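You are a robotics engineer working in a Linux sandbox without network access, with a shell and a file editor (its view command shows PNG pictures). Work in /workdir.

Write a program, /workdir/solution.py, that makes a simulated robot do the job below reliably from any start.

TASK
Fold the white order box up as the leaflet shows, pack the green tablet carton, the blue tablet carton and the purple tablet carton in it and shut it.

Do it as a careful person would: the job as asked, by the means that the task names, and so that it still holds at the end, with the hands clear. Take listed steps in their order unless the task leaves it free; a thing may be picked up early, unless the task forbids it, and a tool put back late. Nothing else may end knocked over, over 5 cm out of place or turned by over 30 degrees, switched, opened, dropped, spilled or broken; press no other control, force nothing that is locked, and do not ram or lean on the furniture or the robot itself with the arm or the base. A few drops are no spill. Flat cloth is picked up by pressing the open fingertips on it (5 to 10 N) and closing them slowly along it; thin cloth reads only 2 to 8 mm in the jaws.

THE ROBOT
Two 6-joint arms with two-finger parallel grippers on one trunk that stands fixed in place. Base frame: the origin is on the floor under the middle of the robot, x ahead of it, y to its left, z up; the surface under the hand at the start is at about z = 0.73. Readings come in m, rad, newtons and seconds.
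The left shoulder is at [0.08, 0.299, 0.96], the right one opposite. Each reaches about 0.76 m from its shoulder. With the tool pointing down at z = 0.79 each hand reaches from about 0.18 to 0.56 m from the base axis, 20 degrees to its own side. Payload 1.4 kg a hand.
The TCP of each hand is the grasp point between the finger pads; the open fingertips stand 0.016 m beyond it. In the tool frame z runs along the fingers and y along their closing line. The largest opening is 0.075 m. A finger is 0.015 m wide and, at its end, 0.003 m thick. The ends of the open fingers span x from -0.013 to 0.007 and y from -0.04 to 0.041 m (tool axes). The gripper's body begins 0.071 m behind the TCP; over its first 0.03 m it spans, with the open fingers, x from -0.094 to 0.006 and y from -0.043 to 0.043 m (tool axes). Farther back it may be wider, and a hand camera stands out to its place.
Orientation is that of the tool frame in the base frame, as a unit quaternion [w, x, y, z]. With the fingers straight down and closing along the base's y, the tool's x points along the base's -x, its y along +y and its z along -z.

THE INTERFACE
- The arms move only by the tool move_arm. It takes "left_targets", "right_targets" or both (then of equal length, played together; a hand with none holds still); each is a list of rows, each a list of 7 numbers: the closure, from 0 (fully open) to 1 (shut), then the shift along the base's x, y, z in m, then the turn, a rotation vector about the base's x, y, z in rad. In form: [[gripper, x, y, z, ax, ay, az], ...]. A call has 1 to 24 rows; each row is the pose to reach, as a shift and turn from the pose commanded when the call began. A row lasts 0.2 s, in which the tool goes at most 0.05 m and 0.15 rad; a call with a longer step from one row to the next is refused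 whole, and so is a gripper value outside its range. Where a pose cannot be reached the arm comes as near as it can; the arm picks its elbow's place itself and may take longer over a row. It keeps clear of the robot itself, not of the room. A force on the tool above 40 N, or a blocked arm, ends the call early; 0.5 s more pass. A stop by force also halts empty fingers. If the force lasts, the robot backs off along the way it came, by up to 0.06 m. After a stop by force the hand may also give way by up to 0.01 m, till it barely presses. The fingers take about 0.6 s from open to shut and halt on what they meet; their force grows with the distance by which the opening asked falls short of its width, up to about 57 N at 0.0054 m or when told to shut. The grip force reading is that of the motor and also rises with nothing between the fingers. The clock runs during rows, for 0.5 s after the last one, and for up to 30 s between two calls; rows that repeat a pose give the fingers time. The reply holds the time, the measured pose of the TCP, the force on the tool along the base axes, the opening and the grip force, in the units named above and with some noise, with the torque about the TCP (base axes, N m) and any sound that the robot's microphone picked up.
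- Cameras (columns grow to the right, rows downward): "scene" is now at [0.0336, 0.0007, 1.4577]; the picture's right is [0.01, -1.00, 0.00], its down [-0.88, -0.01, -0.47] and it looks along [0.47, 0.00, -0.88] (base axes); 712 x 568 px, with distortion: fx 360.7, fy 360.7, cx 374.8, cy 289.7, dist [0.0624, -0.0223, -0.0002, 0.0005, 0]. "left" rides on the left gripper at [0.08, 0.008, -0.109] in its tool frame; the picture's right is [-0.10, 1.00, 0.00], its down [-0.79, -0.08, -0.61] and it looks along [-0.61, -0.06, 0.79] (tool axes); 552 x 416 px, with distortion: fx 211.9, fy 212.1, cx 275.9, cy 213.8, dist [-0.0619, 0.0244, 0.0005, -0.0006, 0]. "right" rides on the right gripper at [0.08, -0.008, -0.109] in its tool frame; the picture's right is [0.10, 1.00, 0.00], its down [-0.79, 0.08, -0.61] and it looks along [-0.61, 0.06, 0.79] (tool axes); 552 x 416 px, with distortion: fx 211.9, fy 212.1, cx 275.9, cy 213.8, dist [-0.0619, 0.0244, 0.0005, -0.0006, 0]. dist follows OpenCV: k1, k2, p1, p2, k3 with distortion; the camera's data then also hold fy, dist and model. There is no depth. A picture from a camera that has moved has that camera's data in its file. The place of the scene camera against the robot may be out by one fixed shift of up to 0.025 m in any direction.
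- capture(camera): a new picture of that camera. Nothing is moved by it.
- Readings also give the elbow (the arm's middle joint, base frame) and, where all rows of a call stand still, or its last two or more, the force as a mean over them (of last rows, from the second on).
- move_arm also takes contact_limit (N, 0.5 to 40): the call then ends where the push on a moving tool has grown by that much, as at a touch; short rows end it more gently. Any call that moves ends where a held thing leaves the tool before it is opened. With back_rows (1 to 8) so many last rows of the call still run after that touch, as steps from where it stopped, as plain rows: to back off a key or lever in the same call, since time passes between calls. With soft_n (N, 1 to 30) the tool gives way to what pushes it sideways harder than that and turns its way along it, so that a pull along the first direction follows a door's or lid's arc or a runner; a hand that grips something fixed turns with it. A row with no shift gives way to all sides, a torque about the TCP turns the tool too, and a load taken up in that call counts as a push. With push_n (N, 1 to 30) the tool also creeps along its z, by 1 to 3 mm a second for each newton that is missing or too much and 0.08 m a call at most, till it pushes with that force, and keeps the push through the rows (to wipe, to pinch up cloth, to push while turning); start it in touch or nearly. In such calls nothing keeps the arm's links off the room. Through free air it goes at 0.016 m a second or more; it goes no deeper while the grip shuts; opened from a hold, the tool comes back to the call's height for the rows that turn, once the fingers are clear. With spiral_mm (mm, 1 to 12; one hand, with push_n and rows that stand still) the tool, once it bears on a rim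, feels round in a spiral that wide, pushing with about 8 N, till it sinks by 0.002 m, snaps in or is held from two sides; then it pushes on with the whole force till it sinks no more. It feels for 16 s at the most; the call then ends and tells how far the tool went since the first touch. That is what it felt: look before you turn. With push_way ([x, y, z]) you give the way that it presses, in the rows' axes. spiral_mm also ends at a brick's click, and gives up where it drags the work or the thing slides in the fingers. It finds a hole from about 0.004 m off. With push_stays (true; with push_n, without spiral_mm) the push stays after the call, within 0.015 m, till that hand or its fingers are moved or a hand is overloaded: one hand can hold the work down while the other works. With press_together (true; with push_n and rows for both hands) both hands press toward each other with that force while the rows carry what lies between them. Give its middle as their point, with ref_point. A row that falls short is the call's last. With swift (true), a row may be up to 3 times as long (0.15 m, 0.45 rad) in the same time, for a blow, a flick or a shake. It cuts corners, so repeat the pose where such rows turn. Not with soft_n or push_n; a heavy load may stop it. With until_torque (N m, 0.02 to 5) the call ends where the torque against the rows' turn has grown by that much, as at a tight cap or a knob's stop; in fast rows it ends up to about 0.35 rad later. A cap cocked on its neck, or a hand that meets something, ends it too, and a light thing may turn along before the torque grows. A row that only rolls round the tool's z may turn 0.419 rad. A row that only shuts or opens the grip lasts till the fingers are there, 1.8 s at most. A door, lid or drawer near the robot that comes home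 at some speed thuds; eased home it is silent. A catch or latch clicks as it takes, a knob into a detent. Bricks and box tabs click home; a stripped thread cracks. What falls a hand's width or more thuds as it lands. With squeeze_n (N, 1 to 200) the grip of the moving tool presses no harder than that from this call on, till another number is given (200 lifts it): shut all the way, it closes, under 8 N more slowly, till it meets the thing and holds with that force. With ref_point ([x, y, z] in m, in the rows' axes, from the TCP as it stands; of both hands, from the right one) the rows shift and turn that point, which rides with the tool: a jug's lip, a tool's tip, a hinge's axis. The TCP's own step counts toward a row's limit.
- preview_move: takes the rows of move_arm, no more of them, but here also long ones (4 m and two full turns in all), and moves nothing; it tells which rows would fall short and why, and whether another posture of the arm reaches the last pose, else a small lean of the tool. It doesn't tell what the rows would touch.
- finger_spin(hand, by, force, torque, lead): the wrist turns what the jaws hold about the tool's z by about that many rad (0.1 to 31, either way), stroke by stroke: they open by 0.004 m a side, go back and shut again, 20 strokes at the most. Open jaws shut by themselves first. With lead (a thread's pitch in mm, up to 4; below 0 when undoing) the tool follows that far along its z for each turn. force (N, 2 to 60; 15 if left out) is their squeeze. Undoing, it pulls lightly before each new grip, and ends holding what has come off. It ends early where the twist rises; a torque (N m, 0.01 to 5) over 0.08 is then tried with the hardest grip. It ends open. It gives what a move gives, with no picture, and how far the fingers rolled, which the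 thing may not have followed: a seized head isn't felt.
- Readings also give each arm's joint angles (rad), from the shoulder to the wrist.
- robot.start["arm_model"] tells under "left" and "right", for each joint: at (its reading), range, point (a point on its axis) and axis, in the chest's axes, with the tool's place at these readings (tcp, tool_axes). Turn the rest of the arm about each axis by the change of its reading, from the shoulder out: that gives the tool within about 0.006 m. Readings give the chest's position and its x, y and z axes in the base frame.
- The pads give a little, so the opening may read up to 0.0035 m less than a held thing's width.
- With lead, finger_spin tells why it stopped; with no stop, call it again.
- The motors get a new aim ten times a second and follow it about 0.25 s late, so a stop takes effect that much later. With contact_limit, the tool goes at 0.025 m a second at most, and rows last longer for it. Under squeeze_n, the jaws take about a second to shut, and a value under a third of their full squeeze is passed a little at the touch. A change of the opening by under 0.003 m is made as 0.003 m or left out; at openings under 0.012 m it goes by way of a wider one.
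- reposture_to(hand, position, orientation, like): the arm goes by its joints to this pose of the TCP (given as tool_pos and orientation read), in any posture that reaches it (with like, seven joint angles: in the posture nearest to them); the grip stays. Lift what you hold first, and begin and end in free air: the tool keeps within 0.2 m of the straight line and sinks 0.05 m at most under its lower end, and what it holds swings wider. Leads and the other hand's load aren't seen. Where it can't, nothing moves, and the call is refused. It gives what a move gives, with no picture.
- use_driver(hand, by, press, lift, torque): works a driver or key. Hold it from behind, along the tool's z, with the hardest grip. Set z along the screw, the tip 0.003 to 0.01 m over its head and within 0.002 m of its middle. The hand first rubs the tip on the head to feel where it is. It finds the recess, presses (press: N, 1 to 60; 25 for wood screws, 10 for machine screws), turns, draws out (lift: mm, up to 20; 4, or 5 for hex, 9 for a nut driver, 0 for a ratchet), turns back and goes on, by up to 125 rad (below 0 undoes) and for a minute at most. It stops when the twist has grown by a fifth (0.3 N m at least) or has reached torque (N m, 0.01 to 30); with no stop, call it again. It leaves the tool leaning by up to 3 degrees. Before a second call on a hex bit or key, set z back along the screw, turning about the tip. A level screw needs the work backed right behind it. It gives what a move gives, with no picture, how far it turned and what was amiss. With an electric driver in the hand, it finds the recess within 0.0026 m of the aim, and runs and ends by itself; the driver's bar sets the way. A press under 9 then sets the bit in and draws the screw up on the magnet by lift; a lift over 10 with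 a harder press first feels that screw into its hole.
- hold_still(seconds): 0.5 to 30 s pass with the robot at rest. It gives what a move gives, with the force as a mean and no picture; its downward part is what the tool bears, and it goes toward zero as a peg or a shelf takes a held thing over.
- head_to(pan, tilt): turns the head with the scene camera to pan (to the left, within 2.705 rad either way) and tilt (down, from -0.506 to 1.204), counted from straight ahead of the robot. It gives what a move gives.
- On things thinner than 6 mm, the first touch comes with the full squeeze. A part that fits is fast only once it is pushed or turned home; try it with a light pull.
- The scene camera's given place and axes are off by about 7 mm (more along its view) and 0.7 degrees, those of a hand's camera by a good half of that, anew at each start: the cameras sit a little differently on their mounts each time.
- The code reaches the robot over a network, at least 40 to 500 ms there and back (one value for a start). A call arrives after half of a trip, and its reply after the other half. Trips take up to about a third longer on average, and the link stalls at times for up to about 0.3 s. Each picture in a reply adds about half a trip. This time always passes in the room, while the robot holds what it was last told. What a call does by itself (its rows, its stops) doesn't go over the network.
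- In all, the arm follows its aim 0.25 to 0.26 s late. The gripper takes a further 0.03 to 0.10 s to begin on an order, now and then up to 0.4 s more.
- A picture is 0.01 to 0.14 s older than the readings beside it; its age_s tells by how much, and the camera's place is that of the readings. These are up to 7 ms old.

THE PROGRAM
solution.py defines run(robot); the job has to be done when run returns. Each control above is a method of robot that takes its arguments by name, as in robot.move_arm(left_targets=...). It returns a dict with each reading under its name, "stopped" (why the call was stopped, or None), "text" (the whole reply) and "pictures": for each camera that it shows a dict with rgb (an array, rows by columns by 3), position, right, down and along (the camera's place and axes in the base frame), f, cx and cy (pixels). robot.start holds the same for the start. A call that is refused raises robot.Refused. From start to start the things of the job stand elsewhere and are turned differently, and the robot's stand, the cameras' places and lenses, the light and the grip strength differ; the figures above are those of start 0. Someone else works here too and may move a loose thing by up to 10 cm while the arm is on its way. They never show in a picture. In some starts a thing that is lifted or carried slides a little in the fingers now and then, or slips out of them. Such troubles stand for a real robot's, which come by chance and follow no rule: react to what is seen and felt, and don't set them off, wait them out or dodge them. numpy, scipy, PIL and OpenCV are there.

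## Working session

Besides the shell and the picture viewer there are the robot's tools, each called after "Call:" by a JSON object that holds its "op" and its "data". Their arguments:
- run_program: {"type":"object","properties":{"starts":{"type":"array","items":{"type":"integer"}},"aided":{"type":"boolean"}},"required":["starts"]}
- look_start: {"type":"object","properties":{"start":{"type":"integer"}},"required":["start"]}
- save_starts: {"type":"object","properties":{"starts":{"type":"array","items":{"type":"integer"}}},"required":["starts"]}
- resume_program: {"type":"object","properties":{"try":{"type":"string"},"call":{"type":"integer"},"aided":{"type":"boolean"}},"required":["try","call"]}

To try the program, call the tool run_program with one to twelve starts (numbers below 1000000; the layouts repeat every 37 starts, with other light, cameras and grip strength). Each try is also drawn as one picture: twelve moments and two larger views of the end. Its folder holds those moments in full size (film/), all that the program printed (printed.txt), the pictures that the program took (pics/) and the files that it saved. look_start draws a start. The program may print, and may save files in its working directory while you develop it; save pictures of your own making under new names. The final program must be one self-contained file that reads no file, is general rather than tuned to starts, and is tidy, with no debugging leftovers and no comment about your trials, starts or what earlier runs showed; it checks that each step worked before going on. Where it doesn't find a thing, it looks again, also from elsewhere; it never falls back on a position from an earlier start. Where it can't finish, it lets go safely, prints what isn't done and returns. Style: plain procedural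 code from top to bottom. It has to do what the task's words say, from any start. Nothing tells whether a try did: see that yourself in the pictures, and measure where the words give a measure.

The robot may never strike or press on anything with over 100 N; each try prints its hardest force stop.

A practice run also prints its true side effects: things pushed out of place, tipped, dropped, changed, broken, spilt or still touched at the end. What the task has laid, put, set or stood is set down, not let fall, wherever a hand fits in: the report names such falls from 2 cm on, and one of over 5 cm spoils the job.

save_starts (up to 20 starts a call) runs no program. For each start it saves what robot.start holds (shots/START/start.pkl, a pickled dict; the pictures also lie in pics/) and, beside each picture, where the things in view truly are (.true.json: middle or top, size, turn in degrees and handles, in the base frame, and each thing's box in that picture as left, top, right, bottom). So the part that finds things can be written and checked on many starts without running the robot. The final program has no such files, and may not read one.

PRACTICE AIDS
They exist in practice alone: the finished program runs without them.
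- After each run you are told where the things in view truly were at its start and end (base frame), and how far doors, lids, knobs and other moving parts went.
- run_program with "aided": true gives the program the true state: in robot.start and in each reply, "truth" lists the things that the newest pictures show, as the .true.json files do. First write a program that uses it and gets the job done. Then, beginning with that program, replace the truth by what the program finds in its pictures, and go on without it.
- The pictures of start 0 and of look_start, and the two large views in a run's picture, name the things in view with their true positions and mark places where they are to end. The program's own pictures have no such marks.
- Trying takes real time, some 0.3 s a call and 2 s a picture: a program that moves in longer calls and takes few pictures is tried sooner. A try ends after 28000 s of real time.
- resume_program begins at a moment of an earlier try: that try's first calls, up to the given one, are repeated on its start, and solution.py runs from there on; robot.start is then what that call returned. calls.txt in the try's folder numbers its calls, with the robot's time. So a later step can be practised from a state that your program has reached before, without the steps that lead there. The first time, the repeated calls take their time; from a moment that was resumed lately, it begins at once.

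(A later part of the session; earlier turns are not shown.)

```bash
cd /workdir && ls && wc -l c1.py c2.py c3.py c4.py c5.py c6.py dev.py solution.py
```

```text
__pycache__
an.py
an1.py
c1.py
c2.py
c3.py
c4.py
c5.py
c6.py
dev.py
e.py
ed.py
fe.py
geo.py
l2.sh
lg.sh
lib2.py
m1.py
m2.py
m3.py
m4.py
m5.py
m_x.py
mk.py
mock.py
mp.py
old
ops3.py
pics
runs
shots
solution.py
start0
t1.py
t10.py
t11.py
t2.py
t3.py
t4.py
t5.py
t6.py
t7.py
t8.py
t9.py
tk.py
top.py
vis.py
vt.py
x1.py
x2.py
xa.py
   268 c1.py
   377 c2.py
   149 c3.py
   397 c4.py
   470 c5.py
   266 c6.py
    66 dev.py
  2001 solution.py
  3994 total
```

```bash
cd /workdir && cat c5.py
```

```text
# ---------------------------------------------------------------- folding a flap with one hand

# Card springs back, so each fold is taken further than it is to stay, and some are held there.
# crease, way outward, width (mm), the angle to fold it to, seconds to hold it, the least angle that it has to keep
FLAPS = {
    'right side': ((86.5, 0), (1, 0), 40.7, 150, 8, 72),
    'left side': ((-86.5, 0), (-1, 0), 40.7, 150, 8, 72),
    'wall top': ((0, -101), (0, -1), 41.2, 105, 0, 42),
    'right lid wing': ((82, 159), (1, 0), 33, 180, 0, 73),
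    'left lid wing': ((-82, 159), (-1, 0), 33, 180, 0, 73),
    'lid flap': ((0, 200.6), (0, 1), 32.7, 100, 0, 48),
}
PRESS = 17.0


def flap_frame(box, name, facing):
    (x, y), way = FLAPS[name][:2]
    return crease_frame(box, (x + 18 * facing * (name == 'wall top'), y), way, facing)


def over_flap(box, name, facing):
    return straddle(flap_frame(box, name, facing), 10, 62, 0, OPEN)


def flap_outline(hand, name, facing):
    frame = flap_frame(ORIGIN, name, facing)
    return {hand: [over_flap(ORIGIN, name, facing)] + [straddle(frame, -33, 3, tilt, jaws, -1, (-4, -PRESS))
                                                       for tilt, jaws in ((0, OPEN), (40, 55), (40, 20))]}


def flap_ways(*names):
    return [way(name, fold_flap, (hand, name, facing), flap_outline(hand, name, facing))
            for name in names for hand in HANDS for facing in (1, -1)]


def pinch_flap(hand, name, facing):
    """One stroke: the inner finger holds the card down while the outer one takes the flap's edge up.

    Tells whether the flap came high enough to be folded right over.
    """
    width, final, seconds = FLAPS[name][2:5]
    frame = flap_frame(S.mean[BOX], name, facing)
    start = max(angle(name), 0)
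    flat, hold = width * sind(start) < 8, seconds and start > 48
    inner = -min(69 - width * cosd(start), width + 9, 36 if name == 'wall top' else 99)
    level = -2.5 if flat else 0
    go(hand, straddle(frame, inner, 11, level, OPEN, -1), free=True, squeeze_n=200)
    settle(hand)
    go(hand, straddle(frame, inner, 3, level, OPEN, -1),
       straddle(frame, inner, 3, level, OPEN, -1, (0, -PRESS), 0.1 if flat else -1), step=0.005)
    inner, height = fingertip(hand, frame, -1)
    level = np.degrees(np.arcsin(pose(hand)[1][:, 2] @ frame.out)) - 0.3
    depth, force, path = max(width * sind(start) - 3, 1), (-4.5, -PRESS), []
    top = np.clip(np.degrees(np.arcsin(np.clip((width * sind(55) - depth) / -inner, 0, 1))), 40 if hold else 28, 40)
    for share in np.clip(np.arange(-2, 14) / 10, 0, 1):
        tilt, reach = level + share * (top - level), -inner - 4 * share * flat
        lead = np.degrees(np.arcsin(min(1, (depth + reach * sind(tilt)) / width)))
        flush = reach * cosd(tilt) + 1.5
        span = flush + width * cosd(lead)
        path.append(straddle(frame, -reach, height, tilt, span, -1, force, -0.5 if flat and not share else -1, min(16, span - flush)))
    go(hand, *path, swing=0.14, squeeze_n=16)
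    note('stroke', round(start), round(inner), round(height), name, 'lead', round(lead), round(opening(hand) - span))  #dev
    ready = lead > 50 and not flat
    if ready:
        over = min(final, 158)
        last = (1.5 + 1.5 * cosd(over) - inner * sind(over)) / sind(over - top)
        for jaws, squeeze in ((max(flush, last), 16), (last, 28)):
            go(hand, *[straddle(frame, inner, height, top, w, -1, force)
                       for w in np.linspace(opening(hand), jaws, 2 + int(abs(opening(hand) - jaws) / 4))[1:]], squeeze_n=squeeze)
        note('closed', name, round(opening(hand)), round(jaws))  #dev
        if final > over:
            last = max(last, 18)
            go(hand, *[straddle(frame, inner, height, np.degrees(np.arcsin(3 / last)), last, -1, (0, -PRESS), 0.2)] * 2)
            note('flattened', name)  #dev
            go(hand, straddle(frame, inner, height, top, last, -1, (0, -PRESS)))
        if hold:
            wait(seconds)
            note('held', name, round(opening(hand)), round(S.reply[hand + '_grasp_force']))  #dev
    inner = fingertip(hand, frame, -1)[0]
    go(hand, *[straddle(frame, inner, height, top, w, -1, (0, -PRESS)) for w in np.linspace(opening(hand), OPEN, 5)[1:]],
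       straddle(frame, inner, height, 10, OPEN, -1, (0, -PRESS)), squeeze_n=200)
    inner = fingertip(hand, frame, -1)[0]
    go(hand, straddle(frame, inner, height, 10, OPEN, -1), straddle(frame, inner, 25, 10, OPEN, -1))
    return ready and (hold or not seconds)


def fold_flap(hand, name, facing):
    approach(hand, over_flap(S.mean[BOX], name, facing), {name: (0, 105)} if name in S.tried else None)
    S.tried.add(name)
    for _ in range(6):
        try:
            over = pinch_flap(hand, name, facing)
        except Halted:
            over = False
            let_go(hand)
        loosen(0.006, 2)
        go(hand, over_flap(S.mean[BOX], name, facing), free=True)
        see_box(hand, {name: (0, 105 if over else min(angle(name) + 75, 105))})
        if over and angle(name) > FLAPS[name][5]:
            return True
        if ease(flap_outline(hand, name, facing), S.mean[:3]) < ENOUGH:
            break
    return False


# ---------------------------------------------------------------- the ears

def ear_name(end, which):
    return ('right ' if which > 0 else 'left ') + ('back' if end > 0 else 'front') + ' ear'


def ear_pose(box, end, which, fold, z=3, press=0, wide=0):
    """One fingertip is the pivot on the flat card while the other is behind the ear (end: 1 back, which: 1 right)."""
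    pivot = np.array([which * 35, end * 83])
    behind = 1.5 + 4 * (fold > 60) + wide
    push = np.array([which * (86.5 - 34 * sind(fold) + behind * cosd(fold)), end * (53.3 + 34 * cosd(fold) + behind * sind(fold))])
    span = np.linalg.norm(push - pivot)
    way = about(UP, which * end * np.degrees(np.arcsin(6 / span)))[:2, :2] @ (push - pivot) / span
    frame = crease_frame(box, pivot, way, -which * end)
    return straddle(frame, 0, z, 5 if fold < 20 else 3, min(np.sqrt(span ** 2 - 36), OPEN), -1, (0, -press))


def ear_ways():
    return [way(ear_name(end, which), fold_ear, (hand, end, which),
                {hand: [ear_pose(ORIGIN, end, which, 0, 55, wide=25)] + [ear_pose(ORIGIN, end, which, fold, 3, 14) for fold in (0, 90, 160)]})
            for end in (1, -1) for which in (1, -1) for hand in HANDS]


def fold_ear(hand, end, which):
    name = ear_name(end, which)
    side = PANELS[name][0]
    approach(hand, ear_pose(S.mean[BOX], end, which, 0, 55, wide=25), {name: (0, 105)} if name in S.tried else None)
    S.tried.add(name)
    S.done.discard('upright ' + side)
    box = S.mean[:3].copy()
    go(hand, ear_pose(box, end, which, 0, 55, wide=25), ear_pose(box, end, which, 0, 11, wide=25), free=True)
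    go(hand, ear_pose(box, end, which, 0, wide=25), ear_pose(box, end, which, 0, 3, 14, wide=25), step=0.005)
    for fold in (0, 30, 60, 90, 120, 140, 160):
        go(hand, ear_pose(box, end, which, fold - 15, 3, 14), ear_pose(box, end, which, fold, 3, 14), step=0.005, swing=0.06)
    note('swept', name, side)  #dev
    go(hand, *[ear_pose(box, end, which, fold, 3, 14) for fold in (140, 120, 100, 80)], ear_pose(box, end, which, 70),
       ear_pose(box, end, which, 70, 55), ear_pose(box, end, which, 0, 55, wide=25))
    loosen(0.003, 1.5)
    expect(FOLD[side], 68, 6)
    see_box(hand, {name: (0, 105)})
    return angle(name) > 68


def upright_ways():
    """Sweeping the ears leaves the sides leaning outward; a grip on each sets it upright again."""
    return [way('upright ' + name, slide_box, (hand, name, facing), grip_outline(hand, name, facing))
            for name in ('right side', 'left side') for hand in HANDS for facing in (1, -1)]


# ---------------------------------------------------------------- the front, with one hand holding the floor down

FRONT = [FOLD['front wall'], FOLD['wall top'], FOLD['inner wall']]


def hold_path(box, side):
    """The way of the holding hand from the back onto the floor; its camera is at that side (1 right)."""
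    frame = crease_frame(box, (15 * side, 0), (0, 1), -side)
    return [straddle(frame, r, z, -35, 0, force=(0, -push)) for r, z, push in ((45, 60, 0), (27, 14, 0), (25, 4, 0), (25, 4, PRESS))]


def hold_down(hand, path_at):
    """Set the shut fingers down along the path that path_at gives for the box, and leave them pressing."""
    rest(other(hand))
    approach(hand, changed(path_at(S.mean[BOX])[0], jaws=OPEN))
    path = path_at(S.mean[BOX])
    go(hand, path[0], path[0], path[1], free=True)
    go(hand, *path[2:], step=0.005)
    loosen(0.002, 0.7)
    return path


def front_frame(box, side):
    return crease_frame(box, (12 * side, -56.5), (0, -1), side)


def raise_pose(box, side, fold, jaws, back=20, pull=0):
    """The jaws round the standing hem, `back` mm from its foot, with the front wall folded by so much."""
    tilt = -20 + 0.55 * fold
    return straddle(front_frame(box, side), 41 * cosd(fold) - back * sind(tilt), 1.5 + 41 * sind(fold) + back * cosd(tilt),
                    tilt, jaws, force=(-pull * sind(fold), pull * cosd(fold)))


# The outer fingertip pushes the front wall nearly upright (further, and it would push the ears in). The inner
# one then rolls the hem (wall top and inner wall) over the ears, and the jaws pinch it down.
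# outer fingertip (r, z), tilt, jaws, where the force bears, the force (outward, up)
RISE = ((82, 50, -60, OPEN, 0, 0, 0), (80, 17, -60, 50, 0, 0, 0), (45, 16, -60, 50, -1, -2, 0), (26, 17, -60, 50, 0, -3, 0),
        (14, 20, -60, 50, 1, -4, 1), (8, 22, -60, 50, 1, -5, 0), (3.5, 22, -60, 50, 1, -5.5, 0))
ROLL = ((3.5, 22, -49, 46, 0, -4, -2), (3.5, 22, -37, 43, -1, -2.5, -5), (3.5, 18, -33, 40, -1, -2, -9), (3.5, 12, -32, 37, -1, -2, -13))
PINCH = ((3, 13, -32, 30, -1, -2, -12), (3, 14, -30, 23, -1, -2, -7), (3, 17, -20, 17, -1, -2, -3))
LOWER = ((3, 18, 0, 22, 0, -1, -2), (3, 13, 0, 25, 0, -1, -4))
SHUT = ((3, 13, 0, 10, 0, -1, -2), (3, 4, 0, 10, 0, -1, -14))


def tuck_path(box, side, steps, squeeze=0):
    return [straddle(front_frame(box, side), r, z, tilt, jaws, 1, force, bears, squeeze) for r, z, tilt, jaws, bears, *force in steps]


def follow(hand, path, tries=1):
    """Go through the waypoints one by one, each time adding what the soft arm lacked before.

    Each is gone to up to `tries` times while the hand is off it. Gives how far off the last one it stays.
    """
    offset = np.zeros(3)
    for i, w in enumerate(path):
        for _ in range(tries):
            go(hand, changed(w, p=w.p + offset), step=0.012)
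            short = w.p - pose(hand)[0]
            offset = np.clip(offset + 0.45 * short, -0.012, 0.012)
            if np.linalg.norm(short) < 0.0025:
                break
            S.last_q[hand] = read_joints(hand)
        note(i, (short @ about(UP, S.mean[2]) * 1000).round()[1:], front_truth())  #dev
    return np.linalg.norm(short)


def raise_front(hand, side):
    """Crease the front wall by lifting it by its hem."""
    approach(hand, raise_pose(S.mean[BOX], side, 0, OPEN, 70))
    box = S.mean[:3].copy()
    go(hand, raise_pose(box, side, 0, 45, 70), raise_pose(box, side, 0, 45), free=True)
    fold = 30 * (1 < grip(hand, raise_pose(box, side, 0, 0), 40) < 8)
    if fold:
        follow(hand, [raise_pose(box, side, up, 0, pull=4.5) for up in (20, 45, 65)])
    go(hand, raise_pose(box, side, fold, 0), *[raise_pose(box, side, fold, 45)] * 3, raise_pose(box, side, fold, OPEN, 70), squeeze_n=200)
    expect(FOLD['front wall'], fold, 5)


def seat_tabs(hand, box, side):
    """Squeeze the double wall shut, then ease the grip while pushing down, so that the pads drag the tabs home."""
    shut, push = tuck_path(box, side, SHUT, 10)
    go(hand, *tuck_path(box, side, LOWER), step=0.005, squeeze_n=200)
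    go(hand, *[shut] * 3)
    wait(1)
    thickness = opening(hand)
    note('squeezed', round(thickness, 1), round(fingertip(hand, front_frame(box, side), 1)[1]), front_truth())  #dev
    if 6 < thickness < 11:
        for force in (30, 22, 16, 12, 8):
            if S.clicks < 2:
                go(hand, *[push] * 4, squeeze_n=force)
        note('eased', S.clicks, front_truth())  #dev
        go(hand, changed(raised(push, 0), p=pose(hand)[0]))
    return 6 < thickness < 21


def tuck_front(hand, side):
    """Roll the hem over the ears and work the double wall until its two tabs click into their slots."""
    approach(hand, tuck_path(S.mean[BOX], side, RISE)[0], {'front wall': (0, 90)})
    box = S.mean[:3].copy()
    rise, roll = tuck_path(box, side, RISE), tuck_path(box, side, ROLL)
    expect(FRONT, (52, 56, 35), (5, 5, 20))
    go(hand, rise[0], changed(rise[0], jaws=50), rise[1], free=True)
    if follow(hand, rise[1:] + roll, 3) < 0.012:
        go(hand, *tuck_path(box, side, PINCH, 8), step=0.005, squeeze_n=35)
        note('pinched', round(opening(hand)), front_truth())  #dev
        for _ in range(4):
            if not seat_tabs(hand, box, side) or S.clicks > 1:
                break
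    last = raised(S.aim[hand], 0, jaws=max(S.aim[hand].jaws, 40))
    go(hand, last, last, raised(last, 0.05), raised(last, 0.05, jaws=OPEN), squeeze_n=200)


def front_ways():
    return [way('front', fold_front, (holder, side),
                {holder: hold_path(ORIGIN, side)[::3],
                 other(holder): [raise_pose(ORIGIN, side, fold, 45, 70) for fold in (0, 65)] + tuck_path(ORIGIN, side, (RISE + ROLL + LOWER + SHUT)[::2])}, 90 + 90 * side)
            for holder, side in (('right', 1), ('left', -1))]


def fold_front(holder, side):
    worker = other(holder)
    path = hold_down(holder, lambda box: hold_path(box, side))
    try:
        for _ in range(4):
            if S.clicks < 2:
                (raise_front if angle('front wall') < 20 else tuck_front)(worker, side)
    finally:
        if S.clicks > 1:
            S.done.add('front')
            expect(FRONT, (89, 81, 98), 2)
            expect([FOLD[name] for name in ('right side', 'left side', 'right front ear', 'left front ear')], 89, 1)
    go(holder, *path[2::-1], raised(path[0], 0.04))
    loosen(0.003, 1)
    see_box(worker)


# ---------------------------------------------------------------- the lid, with one hand holding the box down

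LID = [FOLD['back wall'], FOLD['lid']]
LID_SPRUNG = (53, 55)
LID_STATES = ((0, 0), (30, 0), (53, 8), (53, 32), LID_SPRUNG, (70, 70), (80, 80), (87, 95))


def lid_fold():
    return S.mean[LID].sum()


def weigh_path(box, side):
    """The way of the holding hand over the front wall onto the middle carton."""
    frame = crease_frame(box, (10 * side, -10), (0, -1), side)
    return [straddle(frame, back * sind(40), 20 + back * cosd(40) + up, -40, 0, force=(0, -push))
            for back, up, push in ((70, 12, 0), (2, 8, 0), (0, 0, 0), (0, 0, 13))]


def stop_path(box, side):
    """The way of the holding hand onto the top of the front wall."""
    frame = crease_frame(box, (22 * side, -52), (0, -1), side)
    return [straddle(frame, r, z, -55, 0, force=(0, -push)) for r, z, push in ((30, 75, 0), (0, 53, 0), (0, 46, 0), (0, 46, 16))]


def wing_pose(box, side, fold, jaws, above=0, pull=0):
    """The jaws round a standing wing (1 right), with the back wall folded by so much."""
    frame = crease_frame(box, (side * 81, 56.5 + 104 * cosd(fold) - 21 * sind(fold)), (side, 0), side)
    w = straddle(frame, 0, 104 * sind(fold) + 21 * cosd(fold) - 10 + above, 0, jaws)
    return waypoint(w.p, w.R, jaws, pull * (cosd(fold) * UP - sind(fold) * frame.along), ORIGIN)


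def on_lid(fold, far, off=0):
    """The point `far` mm along the lid's outside and `off` mm from it, in the plane across the back wall's foot.

    `fold` is the angle of lid and back wall together; the wall goes first unless the lid is creased already.
    """
    wall, off = min(np.interp(angle('lid'), (10, 40), (fold, fold / 2)), 90), off + 1.5
    return np.array([41 * cosd(wall) + far * cosd(fold) + off * sind(fold), 1.5 + 41 * sind(wall) + far * sind(fold) - off * cosd(fold)])


def on_flap(fold, bend, far):
    return on_lid(fold, 103, -1.5) + [far * cosd(fold + bend) + 1.5 * sind(fold + bend), far * sind(fold + bend) - 1.5 * cosd(fold + bend)]


def lid_frame(box, side):
    return crease_frame(box, (0, 56.5), (0, 1), -side)


def against(fold, push):
    return -push * sind(fold), push * cosd(fold)


def scoop_pose(box, side, fold, push=0, off=0, far=72):
    """The open jaws round the lid's ridge, the outer fingertip behind the lid."""
    return straddle(lid_frame(box, side), *on_lid(fold, far, off), np.interp(fold, (45, 90, 120), (-58, -45, -42)), 70, 1,
                    against(fold + np.interp(fold, (60, 100), (0, 25)), push))


def ridge_pose(box, side, fold, bend, push, pinch, far, deep):
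    """One fingertip pushes behind the lid's ridge, `far` mm along it, and the other `deep` mm down the flap."""
    rear = on_lid(fold, far)
    line = rear - on_flap(fold, bend, deep)
    return straddle(lid_frame(box, side), *rear, np.degrees(np.arctan2(line[1], line[0])), np.linalg.norm(line), 1,
                    np.add(against(fold, push), against(fold + bend, pinch)), 0)


def press_pose(box, side, fold, push, off=0):
    return straddle(lid_frame(box, side), *on_lid(fold, 50, off), -18, OPEN, 1, against(fold, push))


def lid_ways():
    return [way('lid', None, (holder, side),
                {holder: weigh_path(ORIGIN, side)[::3] + stop_path(ORIGIN, side)[::3],
                 other(holder): [wing_pose(ORIGIN, side, fold, 30, 30) for fold in (0, 40, 72)]
                 + [scoop_pose(ORIGIN, side, 33, 0, 12, 130), scoop_pose(ORIGIN, side, 33), scoop_pose(ORIGIN, side, 100, 3),
                    ridge_pose(ORIGIN, side, 123, 56, 2, 2, 70, 14), ridge_pose(ORIGIN, side, 156, 104, 5, 7, 50, 21),
                    press_pose(ORIGIN, side, 180, 14)]}, 90 + 90 * side)
            for holder, side in (('left', 1), ('right', -1))]


def lift_lid(hand, side):
    """Crease the back wall by lifting the lid by one wing, so that a finger fits under it."""
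    approach(hand, wing_pose(S.mean[BOX], side, 0, OPEN, 50))
    box = S.mean[:3].copy()
    go(hand, wing_pose(box, side, 0, 30, 50), wing_pose(box, side, 0, 30), free=True)
    fold = 40 * (1 < grip(hand, wing_pose(box, side, 0, 0), 20) < 8)
    if fold:
        go(hand, *[wing_pose(box, side, up, 0, pull=2.5) for up in range(12, 73, 12)])
        wait(6)
        go(hand, wing_pose(box, side, 55, 0), wing_pose(box, side, fold, 0))
    go(hand, *[wing_pose(box, side, fold, 30)] * 3, wing_pose(box, side, fold, 30, 50), wing_pose(box, side, fold, OPEN, 50), squeeze_n=200)
    see_box(hand, {'back wall': (0, 70)})


def tuck_lid(holder, side):
    """Swing the lid over and steer its flap down inside the front wall."""
    worker = other(holder)
    weigh = hold_down(holder, lambda box: weigh_path(box, side))
    S.tried.add('lid')
    for _ in range(2):
        if lid_fold() < 22:
            lift_lid(worker, side)
    box, fold, bend = S.mean[:3].copy(), lid_fold(), 56
    if fold < 22:
        raise Halted
    travel(worker, scoop_pose(box, side, fold, 0, 12, 130))
    go(worker, scoop_pose(box, side, fold, 0, 10), free=True)
    go(worker, *[scoop_pose(box, side, up, 2 if up < 110 else 3) for up in range(50, 121, 10) if up > fold],
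       *[ridge_pose(box, side, up, bend, 2, 2, 70, 14) for up in (122, 123)])
    note('over', lid_truth())  #dev

    # With the ridge between the worker's fingers the box stays put while the holder moves to the front wall.
    stop = stop_path(box, side)
    go(holder, weigh[2])
    go(holder, raised(weigh[0], -0.007), *stop[:2], free=True)
    go(holder, *stop[2:], step=0.005)
    go(worker, ridge_pose(box, side, 135, bend, 2, 1.5, 70, 16), ridge_pose(box, side, 146, bend, 2, 1, 50, 20))
    note('ready', lid_truth())  #dev
    for step in ((148, 75, 3, 4, 50, 21), (150, 92, 4, 6, 50, 21), (156, 104, 5, 7, 50, 21), (162, 104, 6, 7, 50, 19), (169, 102, 6, 7, 50, 16)):
        go(worker, ridge_pose(box, side, *step), step=0.008)
        note(step[0], lid_truth())  #dev
    go(worker, ridge_pose(box, side, 171, 90, 9, 0, 50, 8), press_pose(box, side, 174, 10))
    go(holder, stop[2], stop[0])
    press_lid(worker, side)


def press_lid(hand, side):
    go(hand, press_pose(S.mean[BOX], side, 180, 14))
    wait(8)
    note('pressed', lid_truth())  #dev
    go(hand, press_pose(S.mean[BOX], side, 180, 0), press_pose(S.mean[BOX], side, 180, 0, 70))


def easiest(pose_at):
    """The hand and the side with which a pose at the box is held best."""
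    return max(((hand, side) for hand in HANDS for side in (1, -1)),
               key=lambda choice: ease({choice[0]: [pose_at(ORIGIN, choice[1])]}, S.mean[:3]))


def before_box(box, side):
    return raised(weigh_path(box, side)[0], 0.01, jaws=OPEN)


def see_lid():
    """Take the hands off and see from in front how far the lid stands open."""
    def score(state):
        expect(LID, state, 5)
        return locate(view).score

    expect(LID, LID_SPRUNG, 8)
    loosen(0.01, 3)
    hand, side = easiest(before_box)
    rest(other(hand))
    travel(hand, before_box(S.mean[BOX], side))
    view = picture(hand)
    scores = [round(score(state)) for state in LID_STATES]  #dev
    expect(LID, max(LID_STATES, key=score), 5)
    seen = look(view)
    note('lid', scores, S.mean[LID].round(), lid_truth())  #dev
    if seen:
        S.tried.discard('lid')
    else:
        find_box()


def shut_box():
    """One step toward a shut box; tells whether it is seen to be shut."""
    if 'lid' in S.tried:
        see_lid()
    elif lid_fold() < 145:
        tuck_lid(*bring(lid_ways()).arguments)
    elif lid_fold() < 170:
        hand, side = easiest(lambda box, side: press_pose(box, side, 180, 14))
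        approach(hand, press_pose(S.mean[BOX], side, 180, 0, 70))
        S.tried.add('lid')
        press_lid(hand, side)
    else:
        rest(*HANDS)
        return True
    return False
```

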